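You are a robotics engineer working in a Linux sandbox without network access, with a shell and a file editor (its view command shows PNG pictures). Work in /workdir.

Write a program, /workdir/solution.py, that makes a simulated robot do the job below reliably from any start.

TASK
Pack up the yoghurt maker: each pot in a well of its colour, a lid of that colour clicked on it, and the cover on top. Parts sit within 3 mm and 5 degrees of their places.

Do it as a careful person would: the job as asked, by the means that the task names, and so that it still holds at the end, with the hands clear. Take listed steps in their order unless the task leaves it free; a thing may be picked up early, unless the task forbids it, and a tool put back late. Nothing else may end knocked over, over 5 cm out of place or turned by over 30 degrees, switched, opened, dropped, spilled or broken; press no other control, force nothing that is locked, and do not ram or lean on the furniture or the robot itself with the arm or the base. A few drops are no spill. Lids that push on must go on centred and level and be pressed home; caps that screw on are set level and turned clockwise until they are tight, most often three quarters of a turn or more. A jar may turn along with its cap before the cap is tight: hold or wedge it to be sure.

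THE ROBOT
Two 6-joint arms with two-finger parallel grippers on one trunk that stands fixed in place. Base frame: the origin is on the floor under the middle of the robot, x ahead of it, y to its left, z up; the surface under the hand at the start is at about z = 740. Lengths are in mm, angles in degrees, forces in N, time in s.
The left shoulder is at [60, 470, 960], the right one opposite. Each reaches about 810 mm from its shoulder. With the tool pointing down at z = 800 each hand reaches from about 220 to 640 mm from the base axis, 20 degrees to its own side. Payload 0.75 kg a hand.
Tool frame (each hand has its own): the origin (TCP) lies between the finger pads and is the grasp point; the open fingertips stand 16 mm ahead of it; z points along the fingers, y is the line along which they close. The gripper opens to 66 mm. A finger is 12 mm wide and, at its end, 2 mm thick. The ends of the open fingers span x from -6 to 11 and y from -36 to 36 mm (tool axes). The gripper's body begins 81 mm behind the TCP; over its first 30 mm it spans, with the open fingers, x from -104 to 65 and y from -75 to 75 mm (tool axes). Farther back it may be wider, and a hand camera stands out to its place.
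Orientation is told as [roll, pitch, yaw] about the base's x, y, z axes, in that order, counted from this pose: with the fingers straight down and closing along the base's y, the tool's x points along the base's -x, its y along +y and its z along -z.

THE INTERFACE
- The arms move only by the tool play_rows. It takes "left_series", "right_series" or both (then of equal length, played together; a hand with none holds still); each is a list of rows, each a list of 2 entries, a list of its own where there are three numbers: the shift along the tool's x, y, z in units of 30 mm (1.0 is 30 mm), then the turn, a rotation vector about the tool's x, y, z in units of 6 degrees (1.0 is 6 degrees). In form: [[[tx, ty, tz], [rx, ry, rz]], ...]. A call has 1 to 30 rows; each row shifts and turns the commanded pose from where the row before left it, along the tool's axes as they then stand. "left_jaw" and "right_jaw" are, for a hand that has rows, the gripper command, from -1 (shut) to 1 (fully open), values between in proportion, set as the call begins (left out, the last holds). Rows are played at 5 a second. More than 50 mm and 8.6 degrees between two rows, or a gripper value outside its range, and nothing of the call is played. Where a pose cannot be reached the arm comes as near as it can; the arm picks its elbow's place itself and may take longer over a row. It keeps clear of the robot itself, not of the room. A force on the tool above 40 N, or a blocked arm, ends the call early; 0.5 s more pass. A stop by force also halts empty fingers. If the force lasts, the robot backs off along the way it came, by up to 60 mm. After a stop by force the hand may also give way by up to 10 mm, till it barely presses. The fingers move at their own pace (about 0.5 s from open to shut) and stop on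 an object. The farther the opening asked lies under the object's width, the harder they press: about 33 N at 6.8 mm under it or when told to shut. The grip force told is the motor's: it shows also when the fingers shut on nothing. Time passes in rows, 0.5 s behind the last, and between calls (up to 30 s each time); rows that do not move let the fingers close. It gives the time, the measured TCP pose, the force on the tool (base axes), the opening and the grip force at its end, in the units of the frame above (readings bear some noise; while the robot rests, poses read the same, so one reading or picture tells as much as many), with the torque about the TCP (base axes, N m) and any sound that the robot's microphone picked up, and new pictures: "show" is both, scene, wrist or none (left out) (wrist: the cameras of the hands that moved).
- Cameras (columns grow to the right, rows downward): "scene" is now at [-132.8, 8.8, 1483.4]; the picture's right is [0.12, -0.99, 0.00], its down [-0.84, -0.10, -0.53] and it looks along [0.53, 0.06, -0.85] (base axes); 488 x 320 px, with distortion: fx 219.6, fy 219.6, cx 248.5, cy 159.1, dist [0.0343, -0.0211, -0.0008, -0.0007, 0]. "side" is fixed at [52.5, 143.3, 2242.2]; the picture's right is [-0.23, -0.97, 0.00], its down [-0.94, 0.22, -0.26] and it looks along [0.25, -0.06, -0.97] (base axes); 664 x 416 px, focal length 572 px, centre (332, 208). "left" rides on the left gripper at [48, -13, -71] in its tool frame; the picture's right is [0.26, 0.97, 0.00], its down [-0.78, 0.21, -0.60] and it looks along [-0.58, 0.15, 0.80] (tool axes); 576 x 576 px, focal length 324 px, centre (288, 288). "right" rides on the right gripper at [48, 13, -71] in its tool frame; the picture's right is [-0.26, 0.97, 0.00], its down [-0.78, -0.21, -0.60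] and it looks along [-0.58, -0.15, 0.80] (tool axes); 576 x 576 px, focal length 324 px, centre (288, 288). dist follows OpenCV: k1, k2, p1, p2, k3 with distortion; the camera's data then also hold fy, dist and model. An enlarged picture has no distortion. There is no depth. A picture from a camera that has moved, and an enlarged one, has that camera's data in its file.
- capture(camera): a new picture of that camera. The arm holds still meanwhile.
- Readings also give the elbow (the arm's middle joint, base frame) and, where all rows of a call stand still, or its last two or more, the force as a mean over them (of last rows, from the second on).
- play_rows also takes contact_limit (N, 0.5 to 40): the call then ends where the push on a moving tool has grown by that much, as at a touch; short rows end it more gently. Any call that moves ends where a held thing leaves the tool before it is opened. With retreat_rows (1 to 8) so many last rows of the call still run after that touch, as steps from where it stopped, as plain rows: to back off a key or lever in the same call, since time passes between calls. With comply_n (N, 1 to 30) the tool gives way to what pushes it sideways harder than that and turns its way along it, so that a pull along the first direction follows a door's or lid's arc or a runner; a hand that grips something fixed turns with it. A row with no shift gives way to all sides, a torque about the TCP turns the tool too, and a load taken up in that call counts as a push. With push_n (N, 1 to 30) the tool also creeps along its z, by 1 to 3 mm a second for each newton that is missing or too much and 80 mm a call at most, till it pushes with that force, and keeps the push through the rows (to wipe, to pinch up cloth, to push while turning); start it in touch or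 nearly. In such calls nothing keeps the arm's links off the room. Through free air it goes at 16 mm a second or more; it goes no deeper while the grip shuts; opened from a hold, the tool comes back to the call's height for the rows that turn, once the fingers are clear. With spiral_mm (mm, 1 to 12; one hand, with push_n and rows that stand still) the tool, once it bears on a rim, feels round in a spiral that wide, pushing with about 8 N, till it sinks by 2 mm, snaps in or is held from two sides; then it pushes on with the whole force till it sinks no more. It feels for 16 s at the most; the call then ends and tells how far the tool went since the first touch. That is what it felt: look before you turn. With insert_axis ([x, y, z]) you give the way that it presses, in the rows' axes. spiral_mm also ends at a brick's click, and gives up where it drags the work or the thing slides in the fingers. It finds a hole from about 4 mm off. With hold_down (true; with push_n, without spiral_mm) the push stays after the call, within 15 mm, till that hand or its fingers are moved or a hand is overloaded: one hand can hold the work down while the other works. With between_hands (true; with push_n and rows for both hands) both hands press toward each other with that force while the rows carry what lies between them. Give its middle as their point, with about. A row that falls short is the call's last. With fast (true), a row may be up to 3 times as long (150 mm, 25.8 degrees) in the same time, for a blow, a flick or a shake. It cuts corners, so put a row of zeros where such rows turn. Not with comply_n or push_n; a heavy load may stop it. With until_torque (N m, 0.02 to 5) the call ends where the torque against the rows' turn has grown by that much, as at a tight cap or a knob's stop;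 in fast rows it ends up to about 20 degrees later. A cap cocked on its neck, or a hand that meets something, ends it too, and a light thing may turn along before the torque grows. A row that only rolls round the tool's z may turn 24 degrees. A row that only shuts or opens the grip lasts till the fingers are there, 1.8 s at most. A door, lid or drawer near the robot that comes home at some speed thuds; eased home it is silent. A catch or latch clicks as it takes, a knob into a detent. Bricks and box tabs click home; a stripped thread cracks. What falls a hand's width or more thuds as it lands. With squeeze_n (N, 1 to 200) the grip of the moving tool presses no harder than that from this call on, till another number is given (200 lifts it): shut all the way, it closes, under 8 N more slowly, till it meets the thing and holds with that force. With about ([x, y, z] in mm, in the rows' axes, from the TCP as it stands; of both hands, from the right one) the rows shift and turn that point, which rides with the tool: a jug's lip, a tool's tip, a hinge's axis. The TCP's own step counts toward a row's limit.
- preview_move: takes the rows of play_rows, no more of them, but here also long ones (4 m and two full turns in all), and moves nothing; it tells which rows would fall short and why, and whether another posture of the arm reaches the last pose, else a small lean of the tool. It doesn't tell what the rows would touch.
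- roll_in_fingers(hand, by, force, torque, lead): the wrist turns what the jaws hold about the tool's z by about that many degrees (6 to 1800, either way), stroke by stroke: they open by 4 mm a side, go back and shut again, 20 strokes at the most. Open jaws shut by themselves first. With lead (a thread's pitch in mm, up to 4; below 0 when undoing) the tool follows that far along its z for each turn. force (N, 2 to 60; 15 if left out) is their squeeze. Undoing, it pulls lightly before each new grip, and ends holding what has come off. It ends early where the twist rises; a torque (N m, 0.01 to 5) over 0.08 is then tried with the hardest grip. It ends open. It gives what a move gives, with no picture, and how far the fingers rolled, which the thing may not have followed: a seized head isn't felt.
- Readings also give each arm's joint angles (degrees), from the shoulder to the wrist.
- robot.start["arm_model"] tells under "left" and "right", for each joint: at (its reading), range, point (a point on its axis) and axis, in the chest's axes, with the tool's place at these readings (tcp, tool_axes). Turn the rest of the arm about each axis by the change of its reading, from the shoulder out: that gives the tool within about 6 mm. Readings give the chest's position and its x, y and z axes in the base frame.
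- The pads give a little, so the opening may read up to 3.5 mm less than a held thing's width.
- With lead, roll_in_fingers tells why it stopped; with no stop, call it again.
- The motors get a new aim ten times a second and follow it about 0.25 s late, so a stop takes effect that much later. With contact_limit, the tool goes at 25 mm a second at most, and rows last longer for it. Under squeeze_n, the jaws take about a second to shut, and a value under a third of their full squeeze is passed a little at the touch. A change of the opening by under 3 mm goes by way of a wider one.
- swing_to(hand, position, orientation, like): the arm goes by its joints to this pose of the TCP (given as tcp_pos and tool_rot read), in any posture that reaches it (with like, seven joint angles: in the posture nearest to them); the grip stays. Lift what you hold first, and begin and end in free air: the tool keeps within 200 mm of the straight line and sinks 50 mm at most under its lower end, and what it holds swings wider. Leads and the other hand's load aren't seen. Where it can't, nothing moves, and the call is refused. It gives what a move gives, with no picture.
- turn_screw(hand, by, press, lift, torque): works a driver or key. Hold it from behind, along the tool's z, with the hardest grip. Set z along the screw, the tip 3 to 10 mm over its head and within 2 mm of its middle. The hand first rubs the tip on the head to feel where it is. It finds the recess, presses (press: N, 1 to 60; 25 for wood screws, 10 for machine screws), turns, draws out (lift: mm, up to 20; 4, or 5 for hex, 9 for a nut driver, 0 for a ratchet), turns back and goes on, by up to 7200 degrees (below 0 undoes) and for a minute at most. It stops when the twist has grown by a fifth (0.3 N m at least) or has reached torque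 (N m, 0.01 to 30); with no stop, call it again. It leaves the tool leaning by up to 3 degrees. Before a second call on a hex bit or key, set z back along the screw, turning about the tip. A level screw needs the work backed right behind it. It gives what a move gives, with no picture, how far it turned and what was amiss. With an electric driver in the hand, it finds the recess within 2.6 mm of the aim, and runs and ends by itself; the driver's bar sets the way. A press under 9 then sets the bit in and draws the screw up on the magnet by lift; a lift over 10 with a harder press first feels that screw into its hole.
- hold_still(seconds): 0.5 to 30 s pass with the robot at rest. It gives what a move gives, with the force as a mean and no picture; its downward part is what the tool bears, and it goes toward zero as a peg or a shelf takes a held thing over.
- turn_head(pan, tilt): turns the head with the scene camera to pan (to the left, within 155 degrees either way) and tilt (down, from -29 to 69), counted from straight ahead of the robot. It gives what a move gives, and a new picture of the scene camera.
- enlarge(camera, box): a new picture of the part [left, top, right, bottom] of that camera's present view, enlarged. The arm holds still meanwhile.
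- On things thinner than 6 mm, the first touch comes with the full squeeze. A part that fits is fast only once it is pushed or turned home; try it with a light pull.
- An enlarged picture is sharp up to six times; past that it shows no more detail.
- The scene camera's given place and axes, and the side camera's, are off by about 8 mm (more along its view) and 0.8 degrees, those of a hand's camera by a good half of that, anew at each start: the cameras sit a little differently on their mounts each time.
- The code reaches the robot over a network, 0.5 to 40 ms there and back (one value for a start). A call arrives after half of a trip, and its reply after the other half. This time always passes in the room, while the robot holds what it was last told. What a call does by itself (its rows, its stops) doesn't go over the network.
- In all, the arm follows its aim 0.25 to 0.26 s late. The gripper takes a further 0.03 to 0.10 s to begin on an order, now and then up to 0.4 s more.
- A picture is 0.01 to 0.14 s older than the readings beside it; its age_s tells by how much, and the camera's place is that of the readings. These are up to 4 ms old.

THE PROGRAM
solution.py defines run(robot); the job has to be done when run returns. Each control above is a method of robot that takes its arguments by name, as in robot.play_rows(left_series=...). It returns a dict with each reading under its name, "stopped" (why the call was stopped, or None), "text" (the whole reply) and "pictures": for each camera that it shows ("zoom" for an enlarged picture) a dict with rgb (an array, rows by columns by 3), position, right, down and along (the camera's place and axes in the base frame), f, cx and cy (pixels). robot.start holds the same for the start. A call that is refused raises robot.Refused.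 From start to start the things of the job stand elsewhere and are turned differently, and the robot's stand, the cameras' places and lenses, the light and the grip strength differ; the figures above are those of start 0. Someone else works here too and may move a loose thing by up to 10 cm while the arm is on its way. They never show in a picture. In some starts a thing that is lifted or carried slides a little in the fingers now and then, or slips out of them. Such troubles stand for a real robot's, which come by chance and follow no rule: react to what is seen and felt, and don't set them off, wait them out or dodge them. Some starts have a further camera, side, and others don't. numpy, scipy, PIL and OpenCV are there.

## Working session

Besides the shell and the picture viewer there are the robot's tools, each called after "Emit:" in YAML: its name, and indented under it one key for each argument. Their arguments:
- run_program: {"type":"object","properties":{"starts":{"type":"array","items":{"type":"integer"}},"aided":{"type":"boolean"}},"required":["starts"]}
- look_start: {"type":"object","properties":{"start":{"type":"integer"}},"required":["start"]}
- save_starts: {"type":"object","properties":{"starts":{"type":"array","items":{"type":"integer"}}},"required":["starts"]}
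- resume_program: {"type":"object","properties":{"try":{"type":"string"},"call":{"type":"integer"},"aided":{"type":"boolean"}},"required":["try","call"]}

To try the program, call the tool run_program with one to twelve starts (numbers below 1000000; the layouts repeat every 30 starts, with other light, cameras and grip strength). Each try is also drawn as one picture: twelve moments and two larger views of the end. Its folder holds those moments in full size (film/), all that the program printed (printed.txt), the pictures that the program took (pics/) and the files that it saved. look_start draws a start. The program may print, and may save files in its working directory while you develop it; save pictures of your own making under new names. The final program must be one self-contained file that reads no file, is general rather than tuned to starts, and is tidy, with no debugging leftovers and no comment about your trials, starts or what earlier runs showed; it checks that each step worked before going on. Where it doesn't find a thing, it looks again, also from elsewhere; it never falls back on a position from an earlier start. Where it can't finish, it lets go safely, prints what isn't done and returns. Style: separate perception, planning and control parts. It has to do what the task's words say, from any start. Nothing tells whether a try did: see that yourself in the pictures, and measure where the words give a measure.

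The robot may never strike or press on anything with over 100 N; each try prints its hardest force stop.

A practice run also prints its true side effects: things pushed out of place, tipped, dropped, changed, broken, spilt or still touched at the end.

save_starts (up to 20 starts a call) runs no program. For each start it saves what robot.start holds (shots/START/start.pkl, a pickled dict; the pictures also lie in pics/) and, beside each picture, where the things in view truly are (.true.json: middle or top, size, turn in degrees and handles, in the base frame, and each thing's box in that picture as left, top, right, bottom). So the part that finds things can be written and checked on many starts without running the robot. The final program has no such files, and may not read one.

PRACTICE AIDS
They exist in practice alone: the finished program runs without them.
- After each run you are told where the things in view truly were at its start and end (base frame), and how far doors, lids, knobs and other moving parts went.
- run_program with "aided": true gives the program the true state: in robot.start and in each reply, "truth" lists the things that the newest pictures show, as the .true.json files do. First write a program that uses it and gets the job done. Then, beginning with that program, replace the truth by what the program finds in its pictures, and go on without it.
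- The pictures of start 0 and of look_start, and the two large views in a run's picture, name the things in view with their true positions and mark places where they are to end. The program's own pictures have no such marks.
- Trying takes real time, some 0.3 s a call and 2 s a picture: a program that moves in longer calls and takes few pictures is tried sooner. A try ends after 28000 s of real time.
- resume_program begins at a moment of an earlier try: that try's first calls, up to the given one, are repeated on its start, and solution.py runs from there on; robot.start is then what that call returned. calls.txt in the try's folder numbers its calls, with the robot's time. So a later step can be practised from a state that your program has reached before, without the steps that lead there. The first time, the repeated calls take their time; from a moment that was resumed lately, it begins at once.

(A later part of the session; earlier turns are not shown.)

```bash
cd /workdir && cat src/c_world*
```

```text
# ======================================================================================
# Perception: the map of the table
# ======================================================================================

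STOCK = {("cover", BLUE): 1, **{(kind, colour): 2 for kind in ("pot", "lid") for colour in (RED, YELLOW, BLUE)}}
SEAT_Z = {"pot": WELL_FLOOR_Z, "lid": WELL_FLOOR_Z + LID_SEAT_Z, "cover": DECK_Z}
MOVED_BY = 130.0
NEAR = 380.0  # only from nearer than this does a part's size in the picture tell its height


@dataclass(eq=False)
class Thing:
    kind: str
    colour: int
    pose: np.ndarray
    doubt: float  # how far off the pose may be, in mm
    lost: bool = False
    held: bool = False
    packed: bool = False

    def __str__(self):
        return f"{COLOURS[self.colour]} {self.kind}" if self.kind in ("pot", "lid") else self.kind

    @property
    def solids(self):
        return [(self.pose, solid) for solid in SHAPES[self.kind].solids]

    @property
    def opaque(self):
        return self.solids[self.kind == "cover":]

    @property
    def points(self):
        return apply(self.pose, edge_points(self.kind))

    @property
    def middle(self):
        return apply(self.pose, SHAPES[self.kind].height / 2 * UP)

    @property
    def clicked(self):
        return self.packed and self.kind == "lid"

    def lose(self):
        self.lost, self.held, self.packed = True, False, False


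def edge_points(kind):
    return np.vstack([solid.edge_points() for solid in SHAPES[kind].solids])


def top_of(kind, pose):
    return apply(pose, SHAPES[kind].height * UP)


def tilt_of(pose):
    return angle_between(pose[:3, 2], UP)


def levelled(kind, pose):
    """The pose set upright about the part's top."""
    rotation = turn_onto(pose[:3, 2], UP) @ pose[:3, :3]
    return frame(rotation, top_of(kind, pose) - SHAPES[kind].height * UP)


def resting(kind, rotation, place):
    """The pose of a part, turned this way, whose middle is above a place and whose lowest point is level with it."""
    pose = frame(rotation, place - rotation[:, 2] * SHAPES[kind].height / 2)
    return shifted(pose, (place[2] - apply(pose, edge_points(kind))[:, 2].min()) * UP)


def overturned(kind):
    """The change of pose that puts a part upside down and leaves its outline as it is."""
    return frame(rot(0, 180), SHAPES[kind].solids[0].top * UP)


def attitudes(kind):
    """The ways in which a fallen part may lie, apart from those that look alike."""
    if kind == "cover":
        return [rot(2, yaw) @ rot(0, roll) @ rot(1, pitch) for yaw in range(0, 180, 15)
                for roll, pitch in ((0, 0), (-18, 0), (18, 0), (0, -15), (0, 15))]
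    tilts = np.arange(0, 181 if kind == "pot" else 91, 18)
    return [rot(2, yaw) @ rot(1, tilt) for tilt in tilts
            for yaw in np.linspace(0, 360, 1 + int(19 * np.sin(np.radians(tilt))), endpoint=False)]


def squared(kind, pose):
    """A part's pose in the tool frame once the closing fingers have centred and squared it."""
    up, across = unit(pose[:3, 2] * [1, 0, 1]), np.array([0, 1, 0])
    return frame(np.c_[np.cross(across, up), across, up], top_of(kind, pose) * [1, 0, 1] - SHAPES[kind].height * up)


def sight_load(view, load, tool, grip):
    """Looks for a part in the fingers, where it may have slid or swung about their closing line."""
    kind, colour = load.kind, load.colour
    kept = fit(view, kind, colour, tool @ inverse(grip), [0.3, 2, 0.2, 3, 0.5, 3], 2.5)
    if kept.support > 0.65:
        return kept
    guesses = [swung(tool, rot(1, swing), GRIP_POINT) @ frame(position=slide * UP) @ inverse(grip)
               for swing in (0, -10, 10, -20, 20, -35, 35) for slide in (0, 8, 16, 24)]
    moved = max((fit(view, kind, colour, tool @ squared(kind, inverse(tool) @ guess), [3, 5, 0.2, 5, 2, 5], 3)
                 for guess in shortlist(view, kind, colour, guesses, 12, 6)), key=lambda found: found.merit)
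    return moved if moved.merit > kept.merit + 0.08 else kept


def hider(solids):
    """Makes a test of which points these solids, each with its pose, hide from an eye."""
    solids = [(inverse(pose), solid) for pose, solid in solids]

    def hidden(points, eye):
        result = np.zeros(len(points), bool)
        for to_local, solid in solids:
            result |= solid.hides(apply(to_local, points), apply(to_local, eye), 2.5)
        return result

    return hidden


def distance_to(solids, points):
    """The distance of each point from the nearest of these solids."""
    nearest = np.full(points.shape[:-1], 1e3)
    for pose, solid in solids:
        nearest = np.minimum(nearest, solid.distance(apply(inverse(pose), points)))
    return nearest


class World:
    """Where the things are."""

    def __init__(self):
        self.base, self.things, self.boards = None, [], []
        self.vacant = []  # places where a close look missed a thing, so that a distant one is not believed
        self.table = outline(grid(*WORK_AREA.T))

    def others(self, *without):
        return [thing for thing in [self.base, *self.things] if thing not in without]

    def solids(self, *without):
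        return [solid for thing in self.others(*without) for solid in thing.solids]

    def ground(self, points):
        """Height of the table or board under each point."""
        on_board = distance_to(self.boards, points * [1, 1, 0] + (TABLE_Z + 1) * UP) < 0
        return TABLE_Z + BOARD_SIZE[2] * on_board

    def relief(self, points, margin, without):
        """Height of the tallest thing that may be within a margin of each point."""
        heights = np.full(points.shape[:-1], TABLE_Z)
        bodies = [(thing.points, 1.5 * thing.doubt) for thing in self.others(without)]
        for body, slack in bodies + [(apply(pose, box.edge_points()), 0) for pose, box in self.boards]:
            heights = np.maximum(heights, body[:, 2].max() * (beyond(outline(body), points) < margin + slack))
        return heights

    def overhang(self, points):
        """How far points stick out over the known table's back and ends, where walls and the leaflet may be."""
        return beyond(self.table[self.table[:, 0] > -0.9], points)

    def mark_out_table(self):
        """The table is known to reach as far as the things that stand on it."""
        self.table = outline(np.vstack([apply(pose, solid.edge_points()) for pose, solid in self.solids() + self.boards]))

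    def seat(self, kind, well=None):
        return self.base.pose @ frame(position=SEAT_Z[kind] * UP + (0 if well is None else WELLS[well]))

    def mouth(self, well):
        """The seat for a lid, on the pot as it stands in its well."""
        seat = self.seat("lid", well)
        offset = (top_of("pot", self.packed("pot", well).pose) - seat[:3, 3]) * [1, 1, 0]
        return shifted(seat, unit(offset) * min(0.7 * norm(offset), WELL_RADIUS - POT_RADIUS))

    def sits(self, thing, well):
        """Whether a thing sits in its place in the base, as far as a look can tell."""
        offset = (inverse(self.seat(thing.kind, well)) @ thing.pose)[:3, 3]
        return not thing.lost and norm(offset[:2]) < 8 and abs(offset[2]) < 6 and tilt_of(thing.pose) < 6

    def packed(self, kind, well):
        """The thing that was packed in this place, if any."""
        seat = self.seat(kind, well)[:2, 3]
        return next((thing for thing in self.things
                     if thing.kind == kind and thing.packed and norm(thing.pose[:2, 3] - seat) < 20), None)

    def open_wells(self, kind):
        """The places that still lack a part of this kind; the cover's place is None."""
        return [well for well in ([None] if kind == "cover" else range(len(WELLS))) if not self.packed(kind, well)]

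    def stage(self):
        """The kind of part whose turn it is; None once all are packed."""
        return next((kind for kind in ("pot", "lid", "cover") if self.open_wells(kind)), None)

    def on_base(self, thing):
        return beyond(outline(self.base.points), thing.middle) < 0

    def rests(self, kind, poses):
        """Whether a part at each of these poses would lie on something and in nothing."""
        solids = [solid for thing in self.others() if not thing.lost for solid in thing.solids]
        points, middles = apply(poses, edge_points(kind)), apply(poses, SHAPES[kind].height / 2 * UP)
        above_ground = (points[..., 2] - self.ground(points)).min(-1)
        return ((distance_to(solids, middles) > (-35 if kind == "cover" else -5)) & (above_ground > -12)
                & (np.minimum(above_ground, distance_to(solids, points).min(-1)) < 14))

    def missing(self, kind, colour):
        known = sum((thing.kind, thing.colour) == (kind, colour) and not thing.lost for thing in self.things)
        return STOCK.get((kind, colour), 0) - known

    @property
    def lacking(self):
        """How many things are nowhere to be seen."""
        return self.base.lost + sum(self.missing(*sort) for sort in STOCK)

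    def place(self, thing, pose, doubt):
        """Notes where a thing is; what is in the base moves with it."""
        if thing is self.base:
            for content in self.things:
                if self.on_base(content) and not content.held:
                    content.pose = pose @ inverse(thing.pose) @ content.pose
        elif thing not in self.things:
            self.things.append(thing)
        thing.pose, thing.doubt, thing.lost = pose, doubt, False


class Mapper:
    """Keeps the map up to date from one view."""

    def __init__(self, world, view, doubt_per_mm, hand=()):
        self.world, self.view, self.doubt_per_mm, self.hand = world, view, doubt_per_mm, hand
        self.confirmed = []

    def update(self, *wanted):
        """Checks the wanted and the loose things that are in view, then seeks the missing; gives those seen."""
        for thing in self.world.others():
            in_view = self.view.holds(self.view.pixels(top_of(thing.kind, thing.pose)), -150 * (thing.kind == "base"))
            if in_view and not thing.held and (thing in wanted or not thing.packed):
                self.check(thing, thing in wanted)
        while self.discover() and self.world.lacking:
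            pass
        for kind, colour in STOCK:
            if self.world.missing(kind, colour):
                self.seek_fallen(kind, colour)
        return self.confirmed

    def doubt(self, pose):
        return self.doubt_per_mm * norm(pose[:3, 3] - self.view.eye)

    def near(self, pose):
        return bool(norm(pose[:3, 3] - self.view.eye) < NEAR)

    def hider(self, thing):
        others = [other for other in self.world.others(thing) if not other.lost]
        return hider([*self.hand, *(solid for other in others for solid in other.opaque
                                    if (thing.kind, other.kind) != ("cover", "base"))])

    def sight(self, thing, reach):
        """Looks for a thing within reach of where it is thought to be; takes it as level unless it plainly is not."""
        view, kind, guess, hidden = self.view, thing.kind, thing.pose, self.hider(thing)
        if reach:
            top, was = top_of(kind, align(view, kind, thing.colour, guess, reach, hidden)), top_of(kind, guess)
            guess = shifted(guess, view.at_height(view.pixels(top), was[2]) - was)
        lean, turn = {"base": (0.1, 1), "cover": (3, 8)}.get(kind, (8, 1))
        whole = view.holds(view.pixels(top_of(kind, guess) + 25 * spokes(4))).all()
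        rise = 5 if self.near(guess) and whole else 0.5
        if kind == "base" or (kind == "cover" and thing.packed):
            return fit(view, kind, thing.colour, levelled(kind, guess), [0.1, 0.1, turn, 10, 10, 0.5], 4, hidden)
        free = fit(view, kind, thing.colour, guess, [lean, lean, turn, 10, 10, rise], 4, hidden)
        if free.support < 0.3 or tilt_of(free.pose) > 15:
            return free
        level = fit(view, kind, thing.colour, levelled(kind, free.pose), [0.1, 0.1, turn, 5, 5, rise], 2, hidden)
        leeway = 0.1 if kind == "cover" else 0.03
        return level if tilt_of(free.pose) < 3 or level.support > free.support - leeway else free

    def check(self, thing, wanted):
        least_shown = 0.08 if thing.kind == "base" else 0.35
        doubt = self.doubt(thing.pose)
        for reach in [0] if thing.packed else [2 * (doubt + thing.doubt) + 4, 25]:
            sighting = self.sight(thing, reach)
            if sighting.shown > least_shown and sighting.support > (0.7 if thing.lost else 0.5):
                self.confirmed.append(thing)
                doubt /= sighting.shown ** 0.5
                moved = norm(top_of(thing.kind, sighting.pose) - top_of(thing.kind, thing.pose))
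                better = wanted or thing.lost or moved > 2 * (doubt + thing.doubt) + 2 or doubt < 1.5 * thing.doubt
                if better and not thing.clicked:
                    self.world.place(thing, sighting.pose, doubt)
                return
            if not (wanted or sighting.shown > 2 * least_shown):
                break
        covers = [other.solids[0] for other in self.world.others(thing) if other.kind == "cover"]
        veiled = hider(covers)(top_of(thing.kind, thing.pose)[None], self.view.eye)[0]
        if sighting.shown > 2 * least_shown and sighting.support < 0.25 and not veiled:
            thing.lose()
            self.world.vacant += [thing.middle] * self.near(thing.pose)

    def patches(self, colour):
        """The middle pixels and areas of the patches of a colour that no known thing explains."""
        view, base = self.view, self.world.base
        bodies = [apply(pose, solid.edge_points()) for thing in self.world.things
                  if thing.colour == colour and not thing.lost for pose, solid in thing.opaque]
        bodies += [apply(base.pose, well + Cylinder(RING_RADIUS, DECK_Z, RING_Z).edge_points())
                   for well, ring in zip(WELLS, WELL_COLOURS) if ring == colour]
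        strange = np.ones(view.size[::-1], np.uint8)
        for body in bodies:
            points = apply(inverse(view.pose), body)
            if points[:, 2].min() > 0:
                cv2.fillConvexPoly(strange, cv2.convexHull(np.int32(np.clip(view.project(points), -9999, 9999))), 0)
        strange = cv2.erode(strange, np.ones((7, 7))) * (view.maps[colour] > 0.5)
        _, _, sizes, middles = cv2.connectedComponentsWithStats(strange)
        for pixel, size in zip(middles[1:], sizes[1:, cv2.CC_STAT_AREA]):
            place = view.at_height(pixel, TABLE_Z + 40)
            area = size * (apply(inverse(view.pose), place)[2] / view.focal) ** 2
            if 350 < area < 30000 and beyond(self.world.table, place) < MOVED_BY:
                yield pixel, area

    def identity(self, found):
        """Which thing a find may be: a lost one, a new one, or one that stood close by; or None."""
        alike = sorted((thing for thing in self.world.things if (thing.kind, thing.colour) == (found.kind, found.colour)),
                       key=lambda thing: norm(thing.middle - found.middle))
        if self.world.missing(found.kind, found.colour):
            return next((thing for thing in alike if thing.lost), found)
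        return next((thing for thing in alike if not (thing.held or thing.packed or thing in self.confirmed)
                     and norm(thing.middle - found.middle) < MOVED_BY), None)

    def accept(self, found, sighting):
        """Enters a find in the map if it is credible."""
        found.pose = sighting.pose
        thing = self.identity(found)
        refuted = not self.near(found.pose) and any(norm(place - found.middle) < 20 for place in self.world.vacant)
        if (not thing or refuted or sighting.shown < 0.4 or sighting.support < (0.72 if found.kind == "cover" else 0.6)
                or not self.world.rests(found.kind, found.pose)):
            return False
        self.world.place(thing, found.pose, self.doubt(found.pose))
        thing.packed = thing.kind == "pot" and any(self.world.sits(thing, well) and WELL_COLOURS[well] == thing.colour
                                                   for well in self.world.open_wells("pot"))
        self.confirmed.append(thing)
        return True

    def discover(self):
        """Explains strange patches by upright things that are missing or were moved there; tells whether it did."""
        view, candidates = self.view, []
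        for colour in (RED, YELLOW, BLUE):
            for pixel, area in self.patches(colour):
                for kind, z in (("pot", 35), ("lid", 10), ("cover", 75))[:3 if area < 3000 else 2]:
                    foot = view.at_height(pixel, TABLE_Z + 4 + z) - z * UP
                    for yaw in range(0, 180, 20 if kind == "cover" else 180):
                        found = Thing(kind, colour, frame(rot(2, yaw), foot), 0)
                        if self.identity(found):
                            candidates.append((self.sight(found, 40), found))
        count = len(self.confirmed)
        for sighting, found in sorted(candidates, key=lambda candidate: -candidate[0].merit):
            found.pose = sighting.pose
            if sighting.support > 0.4 and self.identity(found):
                if not self.near(found.pose):
                    foot, top = found.pose[:3, 3], top_of(found.kind, found.pose)
                    rest = self.world.ground(foot) if tilt_of(found.pose) < 5 else TABLE_Z + 5
                    found.pose = shifted(found.pose, view.at_height(view.pixels(top), top[2] + rest - foot[2]) - top)
                self.accept(found, self.sight(found, 0))
        return len(self.confirmed) > count

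    def seek_fallen(self, kind, colour):
        """Tries a missing part, from close by, in the base's open seats and in every attitude."""
        view, world = self.view, self.world
        found = Thing(kind, colour, np.eye(4), 0)
        hidden, rotations = self.hider(found), np.array(attitudes(kind))
        middle = SHAPES[kind].height - (HANDLE_SIZE[2] if kind == "cover" else SHAPES[kind].height) / 2
        seats = [shifted(world.seat(kind, well), 4 * UP) for well in world.open_wells(kind)]
        guesses = shortlist(view, kind, colour, filter(self.near, seats), 10, 2, hidden)
        for pixel, _ in sorted(self.patches(colour), key=lambda patch: -patch[1])[:3]:
            poses = np.vstack([frame(rotations, view.at_height(pixel, TABLE_Z + z) - middle * rotations[..., 2])
                               for z in range(10, 150, 18)])
            if self.near(poses[-1]):
                guesses += shortlist(view, kind, colour, poses[world.rests(kind, poses)], 16, 6, hidden)
        spread = [12, 12, 8 if kind == "cover" else 1, 10, 10, 10]
        sightings = [fit(view, kind, colour, guess, spread, 5, hidden) for guess in guesses]
        if kind == "pot":
            sightings += [fit(view, kind, colour, sighting.pose @ overturned(kind), spread, 3, hidden)
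                          for sighting in sightings if sighting.support > 0.5]
        for sighting in sorted(sightings, key=lambda sighting: -sighting.merit):
            end_on = abs(unit(inverse(sighting.pose)[:3, 3] - SHAPES[kind].height / 2 * UP)[2])
            if (tilt_of(sighting.pose) > 15 and (end_on < 0.3 or sighting.shown < 0.55)) or self.accept(found, sighting):
                break


# ======================================================================================
# Perception: calibration of the joints' offsets and the cameras' mounts
# ======================================================================================

BASE_SPREAD = np.array([0.03, 0.03, 3, 20, 20, 0.3])
JOINT_SPREAD = np.array([1.0, 0.7, 0.7, 1.5, 1.5, 3.0])
HAND_MOUNT_SPREAD = np.array([0.4, 0.4, 0.4, 4, 4, 6])
SCENE_MOUNT_SPREAD = np.array([0.7, 0.7, 0.7, 7, 7, 12])
MODEL_NOISE = np.array([0.05, 0.05, 0.05, 0.2, 0.2, 0.2])


class Fix:
    """A sighting kept in the camera's own frame, so that it can be held against any calibration."""

    def __init__(self, view, sighting):
        self.pose, self.merit = inverse(view.pose) @ sighting.pose, sighting.merit
        spread = inverse(sighting.weight + 1e-6 * np.eye(6)) + np.diag(MODEL_NOISE ** 2)
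        self.whiten = np.linalg.cholesky(inverse(spread)).T

    def misfit(self, camera, pose):
        return self.whiten @ pose_to_twist(inverse(camera @ self.pose) @ pose)


def solve(misfits, spread):
    """The most likely unknowns, given their spread about zero and the misfits that they leave."""
    return spread * least_squares(lambda x: np.r_[misfits(x * spread), x], np.zeros(len(spread)),
                                  loss="soft_l1", f_scale=3.0, ftol=1e-5).x


def calibrate_arms(fingers, shots, base):
    """Gives the base's pose, and each arm's joint offsets and camera mount.

    For each arm, fingers lists fixes of its fingers, and shots pairs of joint readings and a fix of the base.
    """

    def unpack(x):
        return base @ twist_to_pose(x[:6]), {arm: (own[:6], arm.told_mount @ twist_to_pose(own[6:]))
                                             for arm, own in zip(shots, x[6:].reshape(-1, 12))}

    def misfits(x):
        true_base, arms = unpack(x)
        found = []
        for arm, (offsets, mount) in arms.items():
            found += [fix.misfit(mount, np.eye(4)) for fix in sorted(fingers[arm], key=lambda fix: fix.merit)[-1:]]
            found += [fix.misfit(arm.kinematics.forward(reading + offsets) @ mount, true_base) for reading, fix in shots[arm]]
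        return np.concatenate(found)

    return unpack(solve(misfits, np.r_[BASE_SPREAD, np.tile(np.r_[JOINT_SPREAD, HAND_MOUNT_SPREAD], len(shots))]))


def calibrate_scene(camera, fix, base):
    """The correction of the scene camera's pose that puts its fix on the base's known pose."""
    return twist_to_pose(solve(lambda x: fix.misfit(camera @ twist_to_pose(x), base), SCENE_MOUNT_SPREAD))
```

```bash
cd /workdir && cat src/d_plan*
```

```text
# ======================================================================================
# Planning
# ======================================================================================

REACH = 601.0  # of the wrist from the shoulder
LIMIT_MARGIN = np.array([7, -0.6, 5, 45, 5, 7])
SAFE_Z = 865.0  # the empty hand travels above this
MOST_OVERHANG = 90.0
CLEAR_OF = {"pot": 40.0, "lid": 28.0, "cover": 32.0}  # the rise that takes the fingertips clear of a part
PITCHES = np.r_[-90, -75, -62, -55:-39:5, -30, -20, -10, 0, 7, 15:45:5, 45:68:2.5, 71, 75, 90]
TURNS = {"pot": np.arange(0, 360, 10), "lid": np.arange(0, 360, 10), "cover": np.array([0, 180])}
WIDTH = {"pot": 2 * POT_RADIUS, "lid": 2 * LID_RADIUS, "cover": HANDLE_SIZE[1]}
GRASP_GAP = {"pot": OPEN_GAP, "lid": OPEN_GAP, "cover": 36.0}
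RELEASE_GAP = {"pot": 61.0, "lid": 63.0, "cover": 30.0}
IMPOSSIBLE, RELAY_COST = 1e3, 5.0

# The arm takes a thing with this grip (the tool's pose in the thing's frame) and sets it down: on a
# free spot if one is given, else in its seat at this well.
Move = namedtuple("Move", "cost arm thing grip spot well", defaults=[None] * 5)
NO_MOVE = Move(IMPOSSIBLE)


def cheapest(moves):
    return min([NO_MOVE, *moves], key=lambda move: move.cost)


def grips(arm, kind, pose):
    """Tool poses in the frame of a part at this pose, by pitch and by turn about the part's axis."""
    rotation = rot(1, -PITCHES) @ FINGERS_DOWN
    tips = np.array(finger_section(0, 0)) * [1, 0, 1] - GRIP_POINT
    dip = -(rotation @ tips.T)[:, 2].min(1)
    height = {"pot": np.full(len(dip), 52.0), "lid": dip + 2.2, "cover": dip + COVER_SIZE[2] + 2.5}[kind]
    tools = frame(rotation, height[:, None] * UP - rotation @ GRIP_POINT)
    if kind != "cover":
        tools = np.vstack([tools, overturned(kind) @ tools])
    return turns(arm, kind, pose) @ tools[:, None]


def turns(arm, kind, pose):
    """The turns that leave a part's shape as it is; a round part's begin straight away from the shoulder."""
    away = (pose[:3, 3] - arm.kinematics.shoulder) * [1, 1, 0] if abs(pose[2, 2]) > 0.7 else UP
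    return frame(rot(2, TURNS[kind] + (kind != "cover") * heading_of(away @ pose[:3, :3])))


def nearest_turn(kind, pose, like):
    """The pose turned about its axis, as far as the part's shape allows, to be most like another."""
    turn = heading_of((inverse(pose) @ like)[:3, 0])
    return pose @ frame(rot(2, 180 * np.round(turn / 180) if kind == "cover" else turn))


def regripped(thing, planned, grip):
    """The same grip on a thing whose pose has been measured anew."""
    return inverse(thing.pose) @ nearest_turn(thing.kind, thing.pose, planned) @ grip


def withdrawn(tools, distance):
    """Tool poses moved up, square to the fingers' closing line, so that these slide off what is between them."""
    closing = tools[..., :3, 1]
    return shifted(tools, distance * unit(UP - closing * closing[..., 2:]))


def lean_cost(lean, seating):
    """A part goes into the base best from a hand that stands upright."""
    scale, limit = (22, 41) if seating else (64, 76)
    return (lean / scale) ** 2 + IMPOSSIBLE * (lean > limit)


def least_lean(arm, points):
    """About how far the hand must lean out to reach these points of the table."""
    span = norm(points[..., :2] - arm.kinematics.shoulder[:2])
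    return np.degrees(np.arcsin(np.clip((span - 582) / 208, 0, 1)))


def joint_strain(arm, tools):
    """How awkward these tool poses are for the arm."""
    joints, wrist = arm.kinematics.inverse(tools) - arm.offsets, arm.kinematics.wrist(tools)
    low, high = arm.kinematics.limits.T
    possible = ((joints > low + LIMIT_MARGIN) & (joints < high - LIMIT_MARGIN)).all(-1)
    possible &= (abs(joints[..., 0]) < 110) & (joints[..., 4] > 5) & (norm(wrist) < REACH) & (norm(wrist[..., :2]) > 130)
    strain = ((joints[..., 3] / 60) ** 2 + (joints[..., 5] / 110) ** 2 + np.exp((norm(wrist) - 594) / 6)
              + np.maximum(25 - joints[..., 4], 0) / 10 + np.maximum(joints[..., 1] - 66, 0) / 2)
    return np.where(possible, strain, IMPOSSIBLE)


def stations(tools):
    """The poses on the way down to each of these."""
    return np.stack([withdrawn(tools, distance) for distance in (0, 14, 35, 70)], axis=-3)


def posture_cost(arm, tools, seating):
    lean = np.degrees(np.arccos(np.clip(-tools[..., 2, 2], -1, 1)))
    return (joint_strain(arm, stations(tools)).max(-1) + lean_cost(lean, seating)
            + IMPOSSIBLE * (abs(tools[..., 2, 1]) > 0.6))


def clearance(solids, points, ceiling):
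    """How far the points are from the solids; those above the ceiling count as clear."""
    room, low = np.full(points.shape[:-1], 50.0), points[..., 2] < ceiling
    room[low] = distance_to(solids, points[low])
    return room


def within_reach(kinematics, tools):
    """The tool poses, drawn in toward the shoulder as far as the arm needs."""
    wrist = kinematics.wrist(tools)
    excess = np.maximum(norm(wrist[..., :2]) - np.sqrt(np.maximum(REACH ** 2 - wrist[..., 2] ** 2, 0)), 0)
    return shifted(tools, -excess[..., None] * unit(wrist * [1, 1, 0]))


def swept(kinematics, start, end, anchor, places):
    """Tool poses that take a point of the tool along these places, the wrist turning evenly from start to end."""
    even = kinematics.forward(np.linspace(kinematics.inverse(start), kinematics.inverse(end), len(places)))
    rotation = rot(2, kinematics.bearing(places) - kinematics.bearing(apply(even, anchor))) @ even[:, :3, :3]
    return frame(rotation, places - rotation @ anchor)


def legs_by(kinematics, start, across, end):
    """The joint paths up from a pose, along a series of poses, and down to a pose."""
    across = within_reach(kinematics, across)
    up, down = (frame(pose[:3, :3], np.linspace(pose[:3, 3], top[:3, 3], 10))
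                for pose, top in ((start, across[0]), (end, across[-1])))
    return [kinematics.inverse(leg) for leg in (up, across, down[::-1])]


def flight(arm, tool):
    """The way of the empty hand: up, straight across above everything, and down to the tool pose."""
    kinematics, wrist = arm.kinematics, -arm.kinematics.hand * UP
    across = swept(kinematics, arm.tool, tool, wrist, np.linspace(apply(arm.tool, wrist), apply(tool, wrist), 25))
    lift = np.maximum(SAFE_Z - apply(across, hand_points(arm.gap))[..., 2].min(1), 0)
    return legs_by(kinematics, arm.tool, shifted(across, lift[:, None] * UP), tool)


def parked(kinematics):
    """High above the shoulder, where the hand is out of the other's way and hides nothing."""
    return frame(rot(1, -25) @ FINGERS_DOWN, kinematics.shoulder + [300, 0, 215])


class Planner:
    """Chooses arms, grips, places and ways that keep the hand clear of what the map holds."""

    def __init__(self, world, arms):
        self.world, self.arms = world, arms

    def overhang_cost(self, points):
        overhang = self.world.overhang(points).max(-1)
        return (np.maximum(overhang - 20, 0) / 35) ** 2 + IMPOSSIBLE * (overhang > MOST_OVERHANG)

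    def strain(self, arm, thing, pose, grip, gap, seating=False):
        """The cost of coming down to a thing at this pose with each grip, the fingers this far apart."""
        tools = pose @ grip
        cost = posture_cost(arm, tools, seating)
        possible = cost < IMPOSSIBLE
        if possible.any():
            hand = hand_points(gap)
            points = apply(stations(tools[possible]), hand)
            near = [solid for solid in self.world.solids(thing) if distance_to([solid], pose[:3, 3]) < 230]
            room = clearance(near, points, SAFE_Z).min((1, 2))
            floor = min(TABLE_Z, apply(pose, edge_points(thing.kind))[:, 2].min())
            height = (points[:, 0, :, 2] - floor - (hand[:, 2] < -20) * (BOARD_SIZE[2] + 5)).min(1)
            boards = clearance(self.world.boards, points[:, 0], TABLE_Z + BOARD_SIZE[2] - 2).min(1)
            cost[possible] += (IMPOSSIBLE * ((room < 1.5) | (height < 0)) + self.overhang_cost(points[:, 0])
                               + 6 * np.exp(-np.maximum(room, 0) / 4) + 5 * np.exp(-boards / 5))
        return cost

    def transfer(self, thing, start, goal, seating):
        """The best way for either arm to take a thing from start to goal."""
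        options = []
        for arm in self.arms:
            taking, putting = (grips(arm, thing.kind, pose) for pose in (start, goal))
            least = posture_cost(arm, start @ taking, False).min(1) + posture_cost(arm, goal @ putting, seating).min(1)
            options += zip(least, [arm] * len(least), taking, putting)
        best = NO_MOVE
        for least, arm, taking, putting in sorted(options, key=lambda option: option[0]):
            if least >= best.cost:
                break
            cost = (self.strain(arm, thing, start, taking, GRASP_GAP[thing.kind])
                    + self.strain(arm, thing, goal, putting, RELEASE_GAP[thing.kind], seating).min())
            best = cheapest([best, Move(cost.min(), arm, thing, taking[cost.argmin()])])
        return best

    def relay(self, thing, spot, goal, seating):
        """The move to a spot from which the thing can be taken on to a goal, at the cost of both."""
        onward = self.transfer(thing, spot, goal, seating).cost + RELAY_COST
        first = self.transfer(thing, thing.pose, spot, False) if onward < IMPOSSIBLE else NO_MOVE
        return first._replace(cost=first.cost + onward, spot=spot)

    def packing(self, thing, well):
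        """The next move that brings a thing to its seat: straight there, by a relay, or turning it up by halves."""
        seat = self.world.seat(thing.kind, well)
        best = self.transfer(thing, thing.pose, seat, True)._replace(well=well)
        for tried, spot in enumerate(self.spots(thing, seat)):
            if best.cost < RELAY_COST + (2 if tried < 3 else 10):
                return best
            best = cheapest([best, self.relay(thing, spot, seat, True)])
        if best.cost >= IMPOSSIBLE and tilt_of(thing.pose) > 45 and thing.kind != "cover":
            best = cheapest(self.relay(thing, resting(thing.kind, rot(2, yaw) @ rot(1, 90), spot[:3, 3]), spot, False)
                            for spot in islice(self.spots(thing, seat), 3) for yaw in range(0, 360, 45))
        return best

    def spots(self, thing, seat):
        """Free, flat places between a thing and its seat, well in from the table's edges; the best first."""
        world, radius = self.world, norm(edge_points(thing.kind)[:, :2]).max()
        places = grid(np.arange(260, world.base.pose[0, 3] + 101, 10), np.arange(*WORK_AREA[:, 1], 10), [TABLE_Z])
        places = places[beyond(world.table, places) < 20 - radius]
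        ground = world.ground(places[:, None] + spokes(12) * 42)
        places[:, 2] = ground[:, 0]
        room = distance_to(world.solids(thing), places + 5 * UP) - radius
        cost = (4 * np.exp(-np.maximum(room, 0) / 20) + 4 * np.exp(beyond(world.table, places) / 50)
                + IMPOSSIBLE * ((np.ptp(ground, axis=1) > 0) | (room < 18)))
        for end, seating in ((thing.middle, False), (seat[:3, 3], True)):
            leans = np.array([np.maximum(least_lean(arm, places), least_lean(arm, end)) for arm in self.arms])
            cost += norm(places - end) / 500 + lean_cost(np.minimum(leans, 75), seating).min(0) * (1.0 if seating else 2.0)
        for _ in range(12):
            if len(cost) and cost.min() < IMPOSSIBLE:
                place = places[cost.argmin()]
                cost = cost + IMPOSSIBLE * (norm(places - place) < 45)
                yield frame(rot(2, heading_of(thing.pose[:3, 0])), place)

    def next_move(self):
        """Deals first with what lies astray on the base, then fills the wells that are hardest to reach."""
        world, kind = self.world, self.world.stage()
        loose = [thing for thing in world.things if thing.kind == kind and not (thing.packed or thing.lost)]
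        wells = sorted(world.open_wells(kind), key=lambda well: -min(
            norm(world.seat(kind, well)[:3, 3] - arm.kinematics.shoulder) for arm in self.arms))
        strays = [thing for thing in loose if world.on_base(thing)]
        for things in (strays, loose):
            for well in wells:
                room = apply(world.seat(kind, well), edge_points(kind))
                move = cheapest(self.packing(thing, well) for thing in things
                                if (well is None or thing.colour == WELL_COLOURS[well])
                                and all(distance_to(other.solids, room).min() > 0 for other in strays if other is not thing))
                if move.cost < IMPOSSIBLE:
                    return move
        return NO_MOVE

    def setting_down(self, arm, goal):
        """The goal, turned about its axis as best suits the grip that the arm has; None if no turn does."""
        turned = turns(arm, arm.load.kind, goal)
        cost = self.strain(arm, arm.load, goal, turned @ arm.grip, RELEASE_GAP[arm.load.kind])
        return goal @ turned[cost.argmin()] if cost.min() < IMPOSSIBLE else None

    def lookout(self, arm, tool):
        """A pose back from this one, with much the same turn, from which the camera sees between the fingers."""
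        leans, backs = grid(np.arange(-45, 46, 7.5), [0, 65, 110, 170]).T
        shares = np.array([0, 0.3, 0.6, 1])[:, None]
        tools = tool @ frame(rot(1, shares * leans)) @ frame(position=-(shares * backs)[..., None] * UP)
        points = apply(tools, hand_points(OPEN_GAP))
        room = np.minimum(clearance(self.world.solids(), points, SAFE_Z), points[..., 2] - TABLE_Z).min(-1)
        cost = (joint_strain(arm, tools[-1]) + self.overhang_cost(points[-1]) + (leans / 20) ** 2 + abs(backs - 65) / 20
                + 3 * (1 + tools[-1, :, 2, 2]) + IMPOSSIBLE * (room.min(0) < np.minimum(room[0], 8) - 1))
        return tools[-1, cost.argmin()] if cost.min() < IMPOSSIBLE else tool

    def viewpoint(self, arm, target, distance, pitch, turn):
        """A tool pose from which the hand's camera sees the target, leaning out or standing back as need be."""
        for extra in range(0, 70, 10):
            rotation = rot(2, arm.kinematics.bearing(target)) @ rot(1, -pitch - extra) @ FINGERS_DOWN @ rot(2, turn)
            sights = np.arange(distance, distance + 300, 20)[:, None] * unit(np.array([0, -0.15, 1]))
            tools = frame(rotation, target - apply(arm.mount, sights) @ rotation.T)
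            points = apply(tools, hand_points(OPEN_GAP))
            good = ((joint_strain(arm, tools) < IMPOSSIBLE) & (points[..., 2].min(1) > SAFE_Z)
                    & (self.world.overhang(points).max(1) < MOST_OVERHANG - 30))
            if good.any():
                return tools[good][0]
        return None

    def lane(self, arm, start, end, radius):
        """The way across the table for a load's middle: round things rather than over them, away from the edges."""
        world = self.world
        nodes = np.vstack([start[:2], end[:2], grid(*(np.arange(low, high, 12) for low, high in WORK_AREA.T))])
        span, outside = norm(nodes - arm.kinematics.shoulder[:2]), beyond(world.table, nodes)
        cost = (1 + (world.relief(nodes, radius + 18, arm.load) - TABLE_Z) / 12 + 8 * np.exp(np.minimum(outside, 60) / 30)
                + 50 * ((span > max(*span[:2], 560) + 5) | (span < min(*span[:2], 330) - 5)))
        a, b = KDTree(nodes).query_pairs(28, output_type="ndarray").T
        graph = csr_matrix(((norm(nodes[a] - nodes[b]) + 0.1) * (cost[a] + cost[b]), (a, b)), (len(nodes),) * 2)
        onward, way = dijkstra(graph, directed=False, indices=1, return_predecessors=True)[1], [0]
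        while way[-1] != 1:
            way.append(onward[way[-1]])
        run = np.r_[0, np.cumsum(norm(np.diff(nodes[way], axis=0)) + 1e-3)]
        places = resampled(nodes[way], run, np.linspace(0, run[-1], 16 + int(run[-1] / 8)))
        chord = np.linspace(start, end, len(places))
        bulge = np.pad(places - chord[:, :2], ((10, 10), (0, 0)), "reflect", reflect_type="odd")
        return chord + np.insert(gaussian_filter1d(bulge, 2.0, axis=0)[10:-10], 2, 0, axis=1)

    def carriage(self, arm, tool):
        """The way of a loaded hand to a tool pose, no higher than the things below call for."""
        kind, load = arm.load.kind, inverse(arm.grip)
        body, anchor = apply(load, edge_points(kind)), apply(load, SHAPES[kind].height / 2 * UP)
        places = self.lane(arm, apply(arm.tool, anchor), apply(tool, anchor), norm(edge_points(kind)[:, :2]).max())
        across = within_reach(arm.kinematics, swept(arm.kinematics, arm.tool, tool, anchor, places))
        places = apply(across, anchor)
        points = apply(across, np.vstack([body, hand_points(arm.gap)]))
        relief = self.world.relief(points, 9, arm.load)
        needed = places[:, 2] + (relief + np.where(relief > TABLE_Z + 30, 24, 16) - points[..., 2]).max(1)
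        needed[[0, -1]] = np.maximum(needed, places[:, 2])[[0, -1]]
        run = np.r_[0, np.cumsum(norm(np.diff(places[:, :2], axis=0)) + 1)]
        heights = (needed - 1.2 * abs(run[:, None] - run)).max(1)
        return legs_by(arm.kinematics, arm.tool, shifted(across, (heights - places[:, 2])[:, None] * UP), tool)
```

```bash
cd /workdir && cat src/e_control* src/f_watch*
```

```text
# ======================================================================================
# Control
# ======================================================================================

STIFFNESS = np.array([43.0, 265, 227, 78, 37, 10.4])  # N m per radian
LEAST_STEP = 0.02  # degrees
# What a fine move may miss by, as a twist in the base's axes.
LEEWAY, COVER_LEEWAY = np.array([1.2, 1.2, 2.5, 0.4, 0.4, 1.5]), np.array([0.4, 0.4, 0.2, 0.4, 0.4, 1])
ROW_SHIFT, ROW_TURN, MOST_ROWS = 30.0, 6.0, 30
FAST, CARRYING, SLOW, CREEPING = 36.0, 26.0, 12.0, 3.0  # mm per row


class Setback(Exception):
    """A step did not work; the job takes stock and tries again."""


def lead(kinematics, joints, way):
    """How far each joint's command must lead it against sag and friction, rising (way 1) or falling (-1)."""
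    span = norm(kinematics.forward(joints)[:2, 3] - kinematics.shoulder[:2])
    sag = np.array([0, 0.16 - span / 390, -0.55, 0, 0, 0])
    return sag + way * np.array([0.28, 0.1 + span / 1000, 0.38, 0.05, 0.03, 0.22])


def paced(kinematics, path, speed):
    """Samples a joint path row by row, easing in and out."""
    poses = kinematics.forward(path)
    angles = Rotation.from_matrix(np.swapaxes(poses[:-1, :3, :3], 1, 2) @ poses[1:, :3, :3]).magnitude()
    effort = np.max([norm(np.diff(poses[:, :3, 3], axis=0)) / speed, np.degrees(angles) / 6.5,
                     abs(np.diff(path, axis=0)).max(1) / 9], axis=0)
    done = np.r_[0, np.cumsum(effort + 1e-6)]
    count = int(np.ceil(done[-1] + 1.6)) if done[-1] > 0.5 else 1
    pace = np.minimum(1, 0.4 * (1 + np.minimum(np.arange(count), np.arange(count)[::-1])))
    return resampled(path, done, np.cumsum(pace) / pace.sum() * done[-1])


class Arm:
    """One arm: its calibration, its latest readings, and moves that make up for its soft joints."""

    def __init__(self, robot, side):
        self.robot, self.side = robot, side
        self.kinematics = Kinematics(robot.start, side)
        self.heard_snap = False
        self._read(robot.start)
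        self.way = np.zeros(6)
        self.command = self.reading + lead(self.kinematics, self.reading, self.way)
        self.offsets = np.zeros(6)
        self.mount = self.told_mount = inverse(self.tool) @ told_pose(robot.start["pictures"][side])
        self.load, self.grip, self.load_seen = None, None, False

    def _read(self, reply):
        turn = Rotation.from_euler("xyz", reply[self.side + "_tool_rot"], degrees=True).as_matrix()
        self.reading = self.kinematics.inverse(frame(turn @ FINGERS_DOWN, reply[self.side + "_tcp_pos"]))
        self.reply, self.gap = reply, reply[self.side + "_finger_gap"]
        self.heard_snap |= "snap" in reply["text"]

    @property
    def joints(self):
        return self.reading + self.offsets

    @property
    def tool(self):
        return self.kinematics.forward(self.joints)

    @property
    def solids(self):
        """What the hand itself puts in its camera's way."""
        return [(self.tool, box) for box in finger_boxes(self.gap)]

    @property
    def point(self):
        """The point of the tool frame that counts in fine moves: the load's foot, or the fingertips."""
        return inverse(self.grip)[:3, 3] if self.load else GRIP_POINT

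    @property
    def leeway(self):
        return COVER_LEEWAY if self.load and self.load.kind == "cover" else LEEWAY

    def holds(self, thing):
        """Whether the fingers have closed across a thing's full width, or round a pot's neck."""
        return -(9 if thing.kind == "pot" else 3.8) < self.gap - WIDTH[thing.kind] < 2.5

    def miss(self, tool):
        return apply(self.tool, self.point) - apply(tool, self.point)

    def view(self):
        self.play([self.command], show="wrist")
        return View(self.reply["pictures"][self.side], self.tool @ self.mount)

    def enlarged_view(self, box):
        picture = self.robot.enlarge(camera=self.side, box=[int(edge) for edge in box])["pictures"]["zoom"]
        return View(picture, self.tool @ self.mount)

    def play(self, commands, **options):
        """Sends joint commands as rows of tool motion."""
        for first in range(0, len(commands), MOST_ROWS):
            batch = commands[first:first + MOST_ROWS]
            poses = self.kinematics.forward([self.command, *batch])
            steps = [pose_to_twist(step) for step in inverse(poses[:-1]) @ poses[1:]]
            rows = [[(step[3:] / ROW_SHIFT).tolist(), (step[:3] / ROW_TURN).tolist()] for step in steps]
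            try:
                self._read(self.robot.play_rows(**{self.side + "_series": rows}, **options))
            except self.robot.Refused as refusal:
                raise Setback(f"the {self.side} arm refused a move: {refusal}") from refusal
            self.command = np.array(batch[-1])
            if self.reply["stopped"]:
                self.command, self.way = self.reading.copy(), np.zeros(6)
                raise Setback(f"the {self.side} arm was stopped: {self.reply['stopped']}")

    def follow(self, legs, speed):
        """Leads the joints along the legs of a path; gives which of them were moved."""
        at, command, commands = self.reading, self.command, []
        legs = [leg for leg in legs if np.ptp(leg, axis=0).max() > 0.1] or legs[-1:]
        for goal in np.vstack([paced(self.kinematics, leg, speed) for leg in legs]) - self.offsets:
            moves = abs(goal - at) > LEAST_STEP
            self.way = np.where(moves, np.sign(goal - at), self.way)
            at = np.where(moves, goal, at)
            command = np.where(moves, goal + lead(self.kinematics, goal, self.way), command)
            commands.append(command)
        moved = command != self.command
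        lead_in = np.linspace(self.command, commands[0], 1 + int(abs(commands[0] - self.command).max() / 3), endpoint=False)
        self.play([*lead_in[1:], *commands, command])
        return moved

    def learn(self, gain):
        """In free air, where the joints came to rest tells what the robot's command truly is."""
        self.command = self.command + gain * (self.reading + lead(self.kinematics, self.reading, self.way) - self.command)

    def travel(self, legs):
        self.learn(self.follow(legs, CARRYING if self.load else FAST))

    def slopes(self, joints):
        """The twist of the hand's point, in the base's axes, for a degree of each joint."""
        tool, nearby = self.kinematics.forward(joints), self.kinematics.forward(joints + 0.01 * np.eye(6))
        return 100 * np.c_[Rotation.from_matrix(nearby[:, :3, :3] @ tool[:3, :3].T).as_rotvec(degrees=True),
                           apply(nearby, self.point) - apply(tool, self.point)]

    def bend_for(self, force):
        """How far the commands must lead the joints for the hand's point to press down with this force."""
        return np.degrees(np.degrees(-force * self.slopes(self.joints)[:, 5] / 1000) / STIFFNESS)

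    def easiest(self, tool):
        """Joints near enough to a pose that leave the sticky ones alone, or at least do not turn them back."""
        goal = self.kinematics.inverse(tool)
        slopes = self.slopes(goal) / self.leeway
        for sticky, onward in (([0, 1, 2], 1e-3), ([0, 1, 2], np.inf), ([1, 2], np.inf), ([1], np.inf)):
            bounds = np.full((2, 6), np.inf) * [[-1], [1]]
            bounds[:, sticky] = [sign * np.where(self.way[sticky] == sign, onward, 1e-3) for sign in (-1, 1)]
            best = lsq_linear(slopes.T, (goal - self.joints) @ slopes, bounds, method="bvls")
            if norm(best.fun) < 1:
                return self.joints + best.x
        return goal

    def glide(self, tool, speed=SLOW, free=True):
        """Goes to a pose close by; gives how far the hand stayed from it."""
        moved = self.follow([np.linspace(self.joints, self.easiest(tool), 8)], speed)
        if free and norm(self.miss(tool)) < 8:
            self.learn(0.6 * moved)
        return self.miss(tool)

    def settle(self, tool, slack=2.0):
        """Corrects till the hand is within so many leeways of a pose."""
        for attempt in range(8):
            turn = Rotation.from_matrix(self.tool[:3, :3] @ tool[:3, :3].T).as_rotvec(degrees=True)
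            if norm(np.r_[turn, self.miss(tool)] / self.leeway) < slack * (1 + attempt / 6):
                return
            if norm(self.glide(tool)) > 10:
                break
        if norm(self.miss(tool) * [1, 1, 0.6]) > 4:
            raise Setback(f"the {self.side} hand is held up")

    def press(self, force):
        """Bears down with a force, and lets off again."""
        rest, bend = self.command, self.bend_for(force)
        steps = 2 + int(force / 4)
        self.play([rest + bend * min(step / steps, 1) for step in range(1, steps + 3)])
        self.play([rest + bend / 2, rest])

    def set_jaw(self, gap):
        self.play([self.command] * 4, **{self.side + "_jaw": float(np.clip(2 * gap / OPEN_GAP - 1, -1, 1))})


# ======================================================================================
# Control: the looks that keep the map and the calibration right
# ======================================================================================

HAND_DOUBT, SCENE_DOUBT = 0.004, 0.005  # mm per mm of distance
HEAD_POSES = ((0, 50), (8, 55), (-8, 45))
# Views of the hand's camera: its distance, the hand's pitch and the hand's turn.
CALIBRATION_VIEWS = ((330, 0, 0), (260, -10, 65), (380, 25, 10), (250, -25, 0), (260, -10, -65), (230, 5, 0))
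CLOSE_VIEWS = ((250, -20, 0), (250, -10, 60), (250, -10, -60))


class Watcher:
    """Takes the cameras to where they are needed and feeds their pictures to the map."""

    def __init__(self, robot, world, planner, arms):
        self.robot, self.world, self.planner, self.arms = robot, world, planner, arms
        self.scene_mount = None

    def park(self, but=None):
        for arm in self.arms:
            if arm is not but and norm(arm.tool[:3, 3] - parked(arm.kinematics)[:3, 3]) > 60:
                arm.travel(flight(arm, parked(arm.kinematics)))

    def nearest_first(self, point):
        return sorted(self.arms, key=lambda arm: norm(arm.kinematics.shoulder - point))

    def scene_pictures(self, pan, tilt):
        """Enlarged pictures that together cover the work area."""
        self.park()
        whole = self.robot.turn_head(pan=pan, tilt=tilt)["pictures"]["scene"]
        lens = Lens(whole, told_pose(whole))
        pixels = np.clip(lens.pixels(grid(*WORK_AREA.T, [TABLE_Z, TABLE_Z + 90])), 0, lens.size)
        tile = np.round(lens.size / 2.9)
        low = np.minimum(pixels.min(0), lens.size - tile)
        high = np.maximum(pixels.max(0) - tile, low)
        counts = np.ceil((high - low) / (tile - 8)).astype(int) + 1
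        boxes = (np.r_[corner, corner + tile].astype(int) for corner in grid(*map(np.linspace, low, high, counts)))
        return [self.robot.enlarge(camera="scene", box=box.tolist())["pictures"]["zoom"] for box in boxes]

    def begin(self):
        """Finds the base, calibrates the arms and cameras on it, and maps the table."""
        world = self.world
        for head in HEAD_POSES:
            pictures = self.scene_pictures(*head)
            told = told_pose(pictures[0])
            sighting = find_base(overhead(pictures, told))
            if sighting.support > 0.4:
                break
        else:
            raise Setback("the base is nowhere to be seen")
        world.base = Thing("base", None, shifted(sighting.pose, (TABLE_Z - sighting.pose[2, 3]) * UP), 1.5)
        self.calibrate()
        self.scene_mount = calibrate_scene(told, Fix(Lens(pictures[0], told), sighting), world.base.pose)
        view = overhead(pictures, told @ self.scene_mount)
        world.boards = find_boards(view)
        Mapper(world, view, SCENE_DOUBT).update()
        world.mark_out_table()

    def calibrate(self):
        """Shows the base to both hands' cameras from several sides, and solves for what their readings lack."""
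        base, first_guess = self.world.base, self.world.base.pose
        fingers, shots = {}, {}
        for arm in self.nearest_first(base.middle):
            self.park(but=arm)
            fingers[arm], shots[arm] = [], []
            for distance, pitch, turn in CALIBRATION_VIEWS:
                tool = self.planner.viewpoint(arm, top_of("base", base.pose), distance, pitch, turn)
                if tool is None:
                    continue
                arm.travel(flight(arm, tool))
                view = arm.view()
                sighting = fit(view, "fingers", DARK, align(view, "fingers", DARK, arm.tool, 12), [0.5] * 3 + [6] * 3, 5)
                if sighting.support > 0.7:
                    fingers[arm].append(Fix(view, sighting))
                view, sighting = self.sight_base(arm, view)
                if sighting.support > 0.6 and sighting.shown > 0.3:
                    shots[arm].append((arm.reading, Fix(view, sighting)))
                    base.pose, solved = calibrate_arms(fingers, shots, first_guess)
                    for each, (offsets, mount) in solved.items():
                        each.offsets, each.mount = offsets, mount
            LOG(arm.side, "cal", len(shots[arm]), len(fingers[arm]), *(a.offsets for a in self.arms), base.pose[:3, 3])
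            if len(shots[arm]) < 3:
                raise Setback(f"the {arm.side} camera does not see the base well")

    def sight_base(self, arm, view):
        """Fits the empty base freely, in an enlarged picture if it shows small."""
        hidden, spread = hider(arm.solids), [4, 4, 4, 20, 20, 20]
        sighting = fit(view, "base", None, align(view, "base", None, self.world.base.pose, 50, hidden), spread, 10, hidden)
        pixels = view.pixels(apply(sighting.pose, edge_points("base")))
        side = np.ptp(pixels, axis=0).max()
        if side < 300 and sighting.support > 0.4:
            corner = np.clip(pixels.mean(0) - side / 2, 0, view.size - side)
            view = arm.enlarged_view(np.r_[corner, corner + side])
            sighting = fit(view, "base", None, sighting.pose, spread, 3, hidden)
        return view, sighting

    def look(self, arm, *wanted):
        """Updates the map, and the grip on what the hand holds, from the hand's camera; gives the things seen."""
        view, load = arm.view(), arm.load
        if load:
            sighting = sight_load(view, load, arm.tool, arm.grip)
            arm.load_seen = arm.holds(load) and sighting.merit > 0.28
            LOG("  in hand", pose_to_twist(arm.grip @ inverse(arm.tool) @ sighting.pose), sighting[2:], arm.gap)
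            if arm.load_seen:
                arm.grip = inverse(sighting.pose) @ arm.tool
            load.pose = arm.tool @ inverse(arm.grip)
        _all = self.world.others(); _was = [t.pose for t in _all]; _t0 = _time.process_time()  # LOG
        seen = Mapper(self.world, view, HAND_DOUBT, arm.solids).update(*wanted)
        LOG("  look %.1fs" % (_time.process_time() - _t0), len(seen), *["LOST " + str(t) for t in _all if t.lost], *["UNSEEN " + str(t) for t in wanted if t not in seen], *[f"{t} {(top_of(t.kind, t.pose) - top_of(t.kind, b)).round(1)}" + " tilt %.0f" % tilt_of(t.pose) * (tilt_of(t.pose) > 3) for t, b in zip(_all, _was) if t in seen and (t in wanted or norm(t.pose[:3, 3] - b[:3, 3]) > 10)])
        return seen

    def look_at(self, point, distance, pitch, turn, *wanted):
        """Looks at a point with the nearest hand that can."""
        for arm in self.nearest_first(point):
            tool = self.planner.viewpoint(arm, point, distance, pitch, turn)
            if tool is not None:
                self.park(but=arm)
                arm.travel(flight(arm, tool))
                return self.look(arm, *wanted)
        return []

    def survey(self):
        """Updates the map from the scene camera; gives the places where a missing thing's colour shows."""
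        world, pictures = self.world, self.scene_pictures(*HEAD_POSES[0])
        view = overhead(pictures, told_pose(pictures[0]) @ self.scene_mount)
        if world.base.lost:
            sighting = find_base(view)
            if sighting.support > 0.3:
                world.place(world.base, sighting.pose, 8)
        mapper = Mapper(world, view, SCENE_DOUBT)
        mapper.update()
        LOG("  survey", [str(t) for t in world.things if t.lost], world.lacking)
        patches = [patch for colour in {colour for kind, colour in STOCK if world.missing(kind, colour)}
                   for patch in mapper.patches(colour)]
        return [view.at_height(pixel, TABLE_Z + 30) for pixel, _ in sorted(patches, key=lambda patch: -patch[1])[:3]]

    def search(self):
        """Seeks what is missing: where it was, where the scene camera hints, and then place by place."""
        world = self.world
        for place in [thing.middle for thing in world.others() if thing.lost]:
            self.search_at(place, CLOSE_VIEWS[:2])
        if world.lacking:
            for place in self.survey():
                self.search_at(place, CLOSE_VIEWS)
        self.search_at(world.base.middle, CLOSE_VIEWS)
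        for place in world.base.middle + grid([-110, 150], np.arange(-3, 4) * 200, [0]):
            if beyond(world.table, place) < 50:
                self.search_at(place, CLOSE_VIEWS[:1])

    def search_at(self, place, views):
        for view in views:
            if self.world.lacking:
                self.look_at(place, *view)

    def inspect(self, *things):
        """Looks at things in the base, from several sides if need be; tells whether it saw them all."""
        unseen = set(things)
        for view in CLOSE_VIEWS:
            if not all(thing.lost for thing in unseen):
                unseen -= set(self.look_at(np.mean([thing.middle for thing in unseen], axis=0), *view, *unseen))
        return not unseen
```

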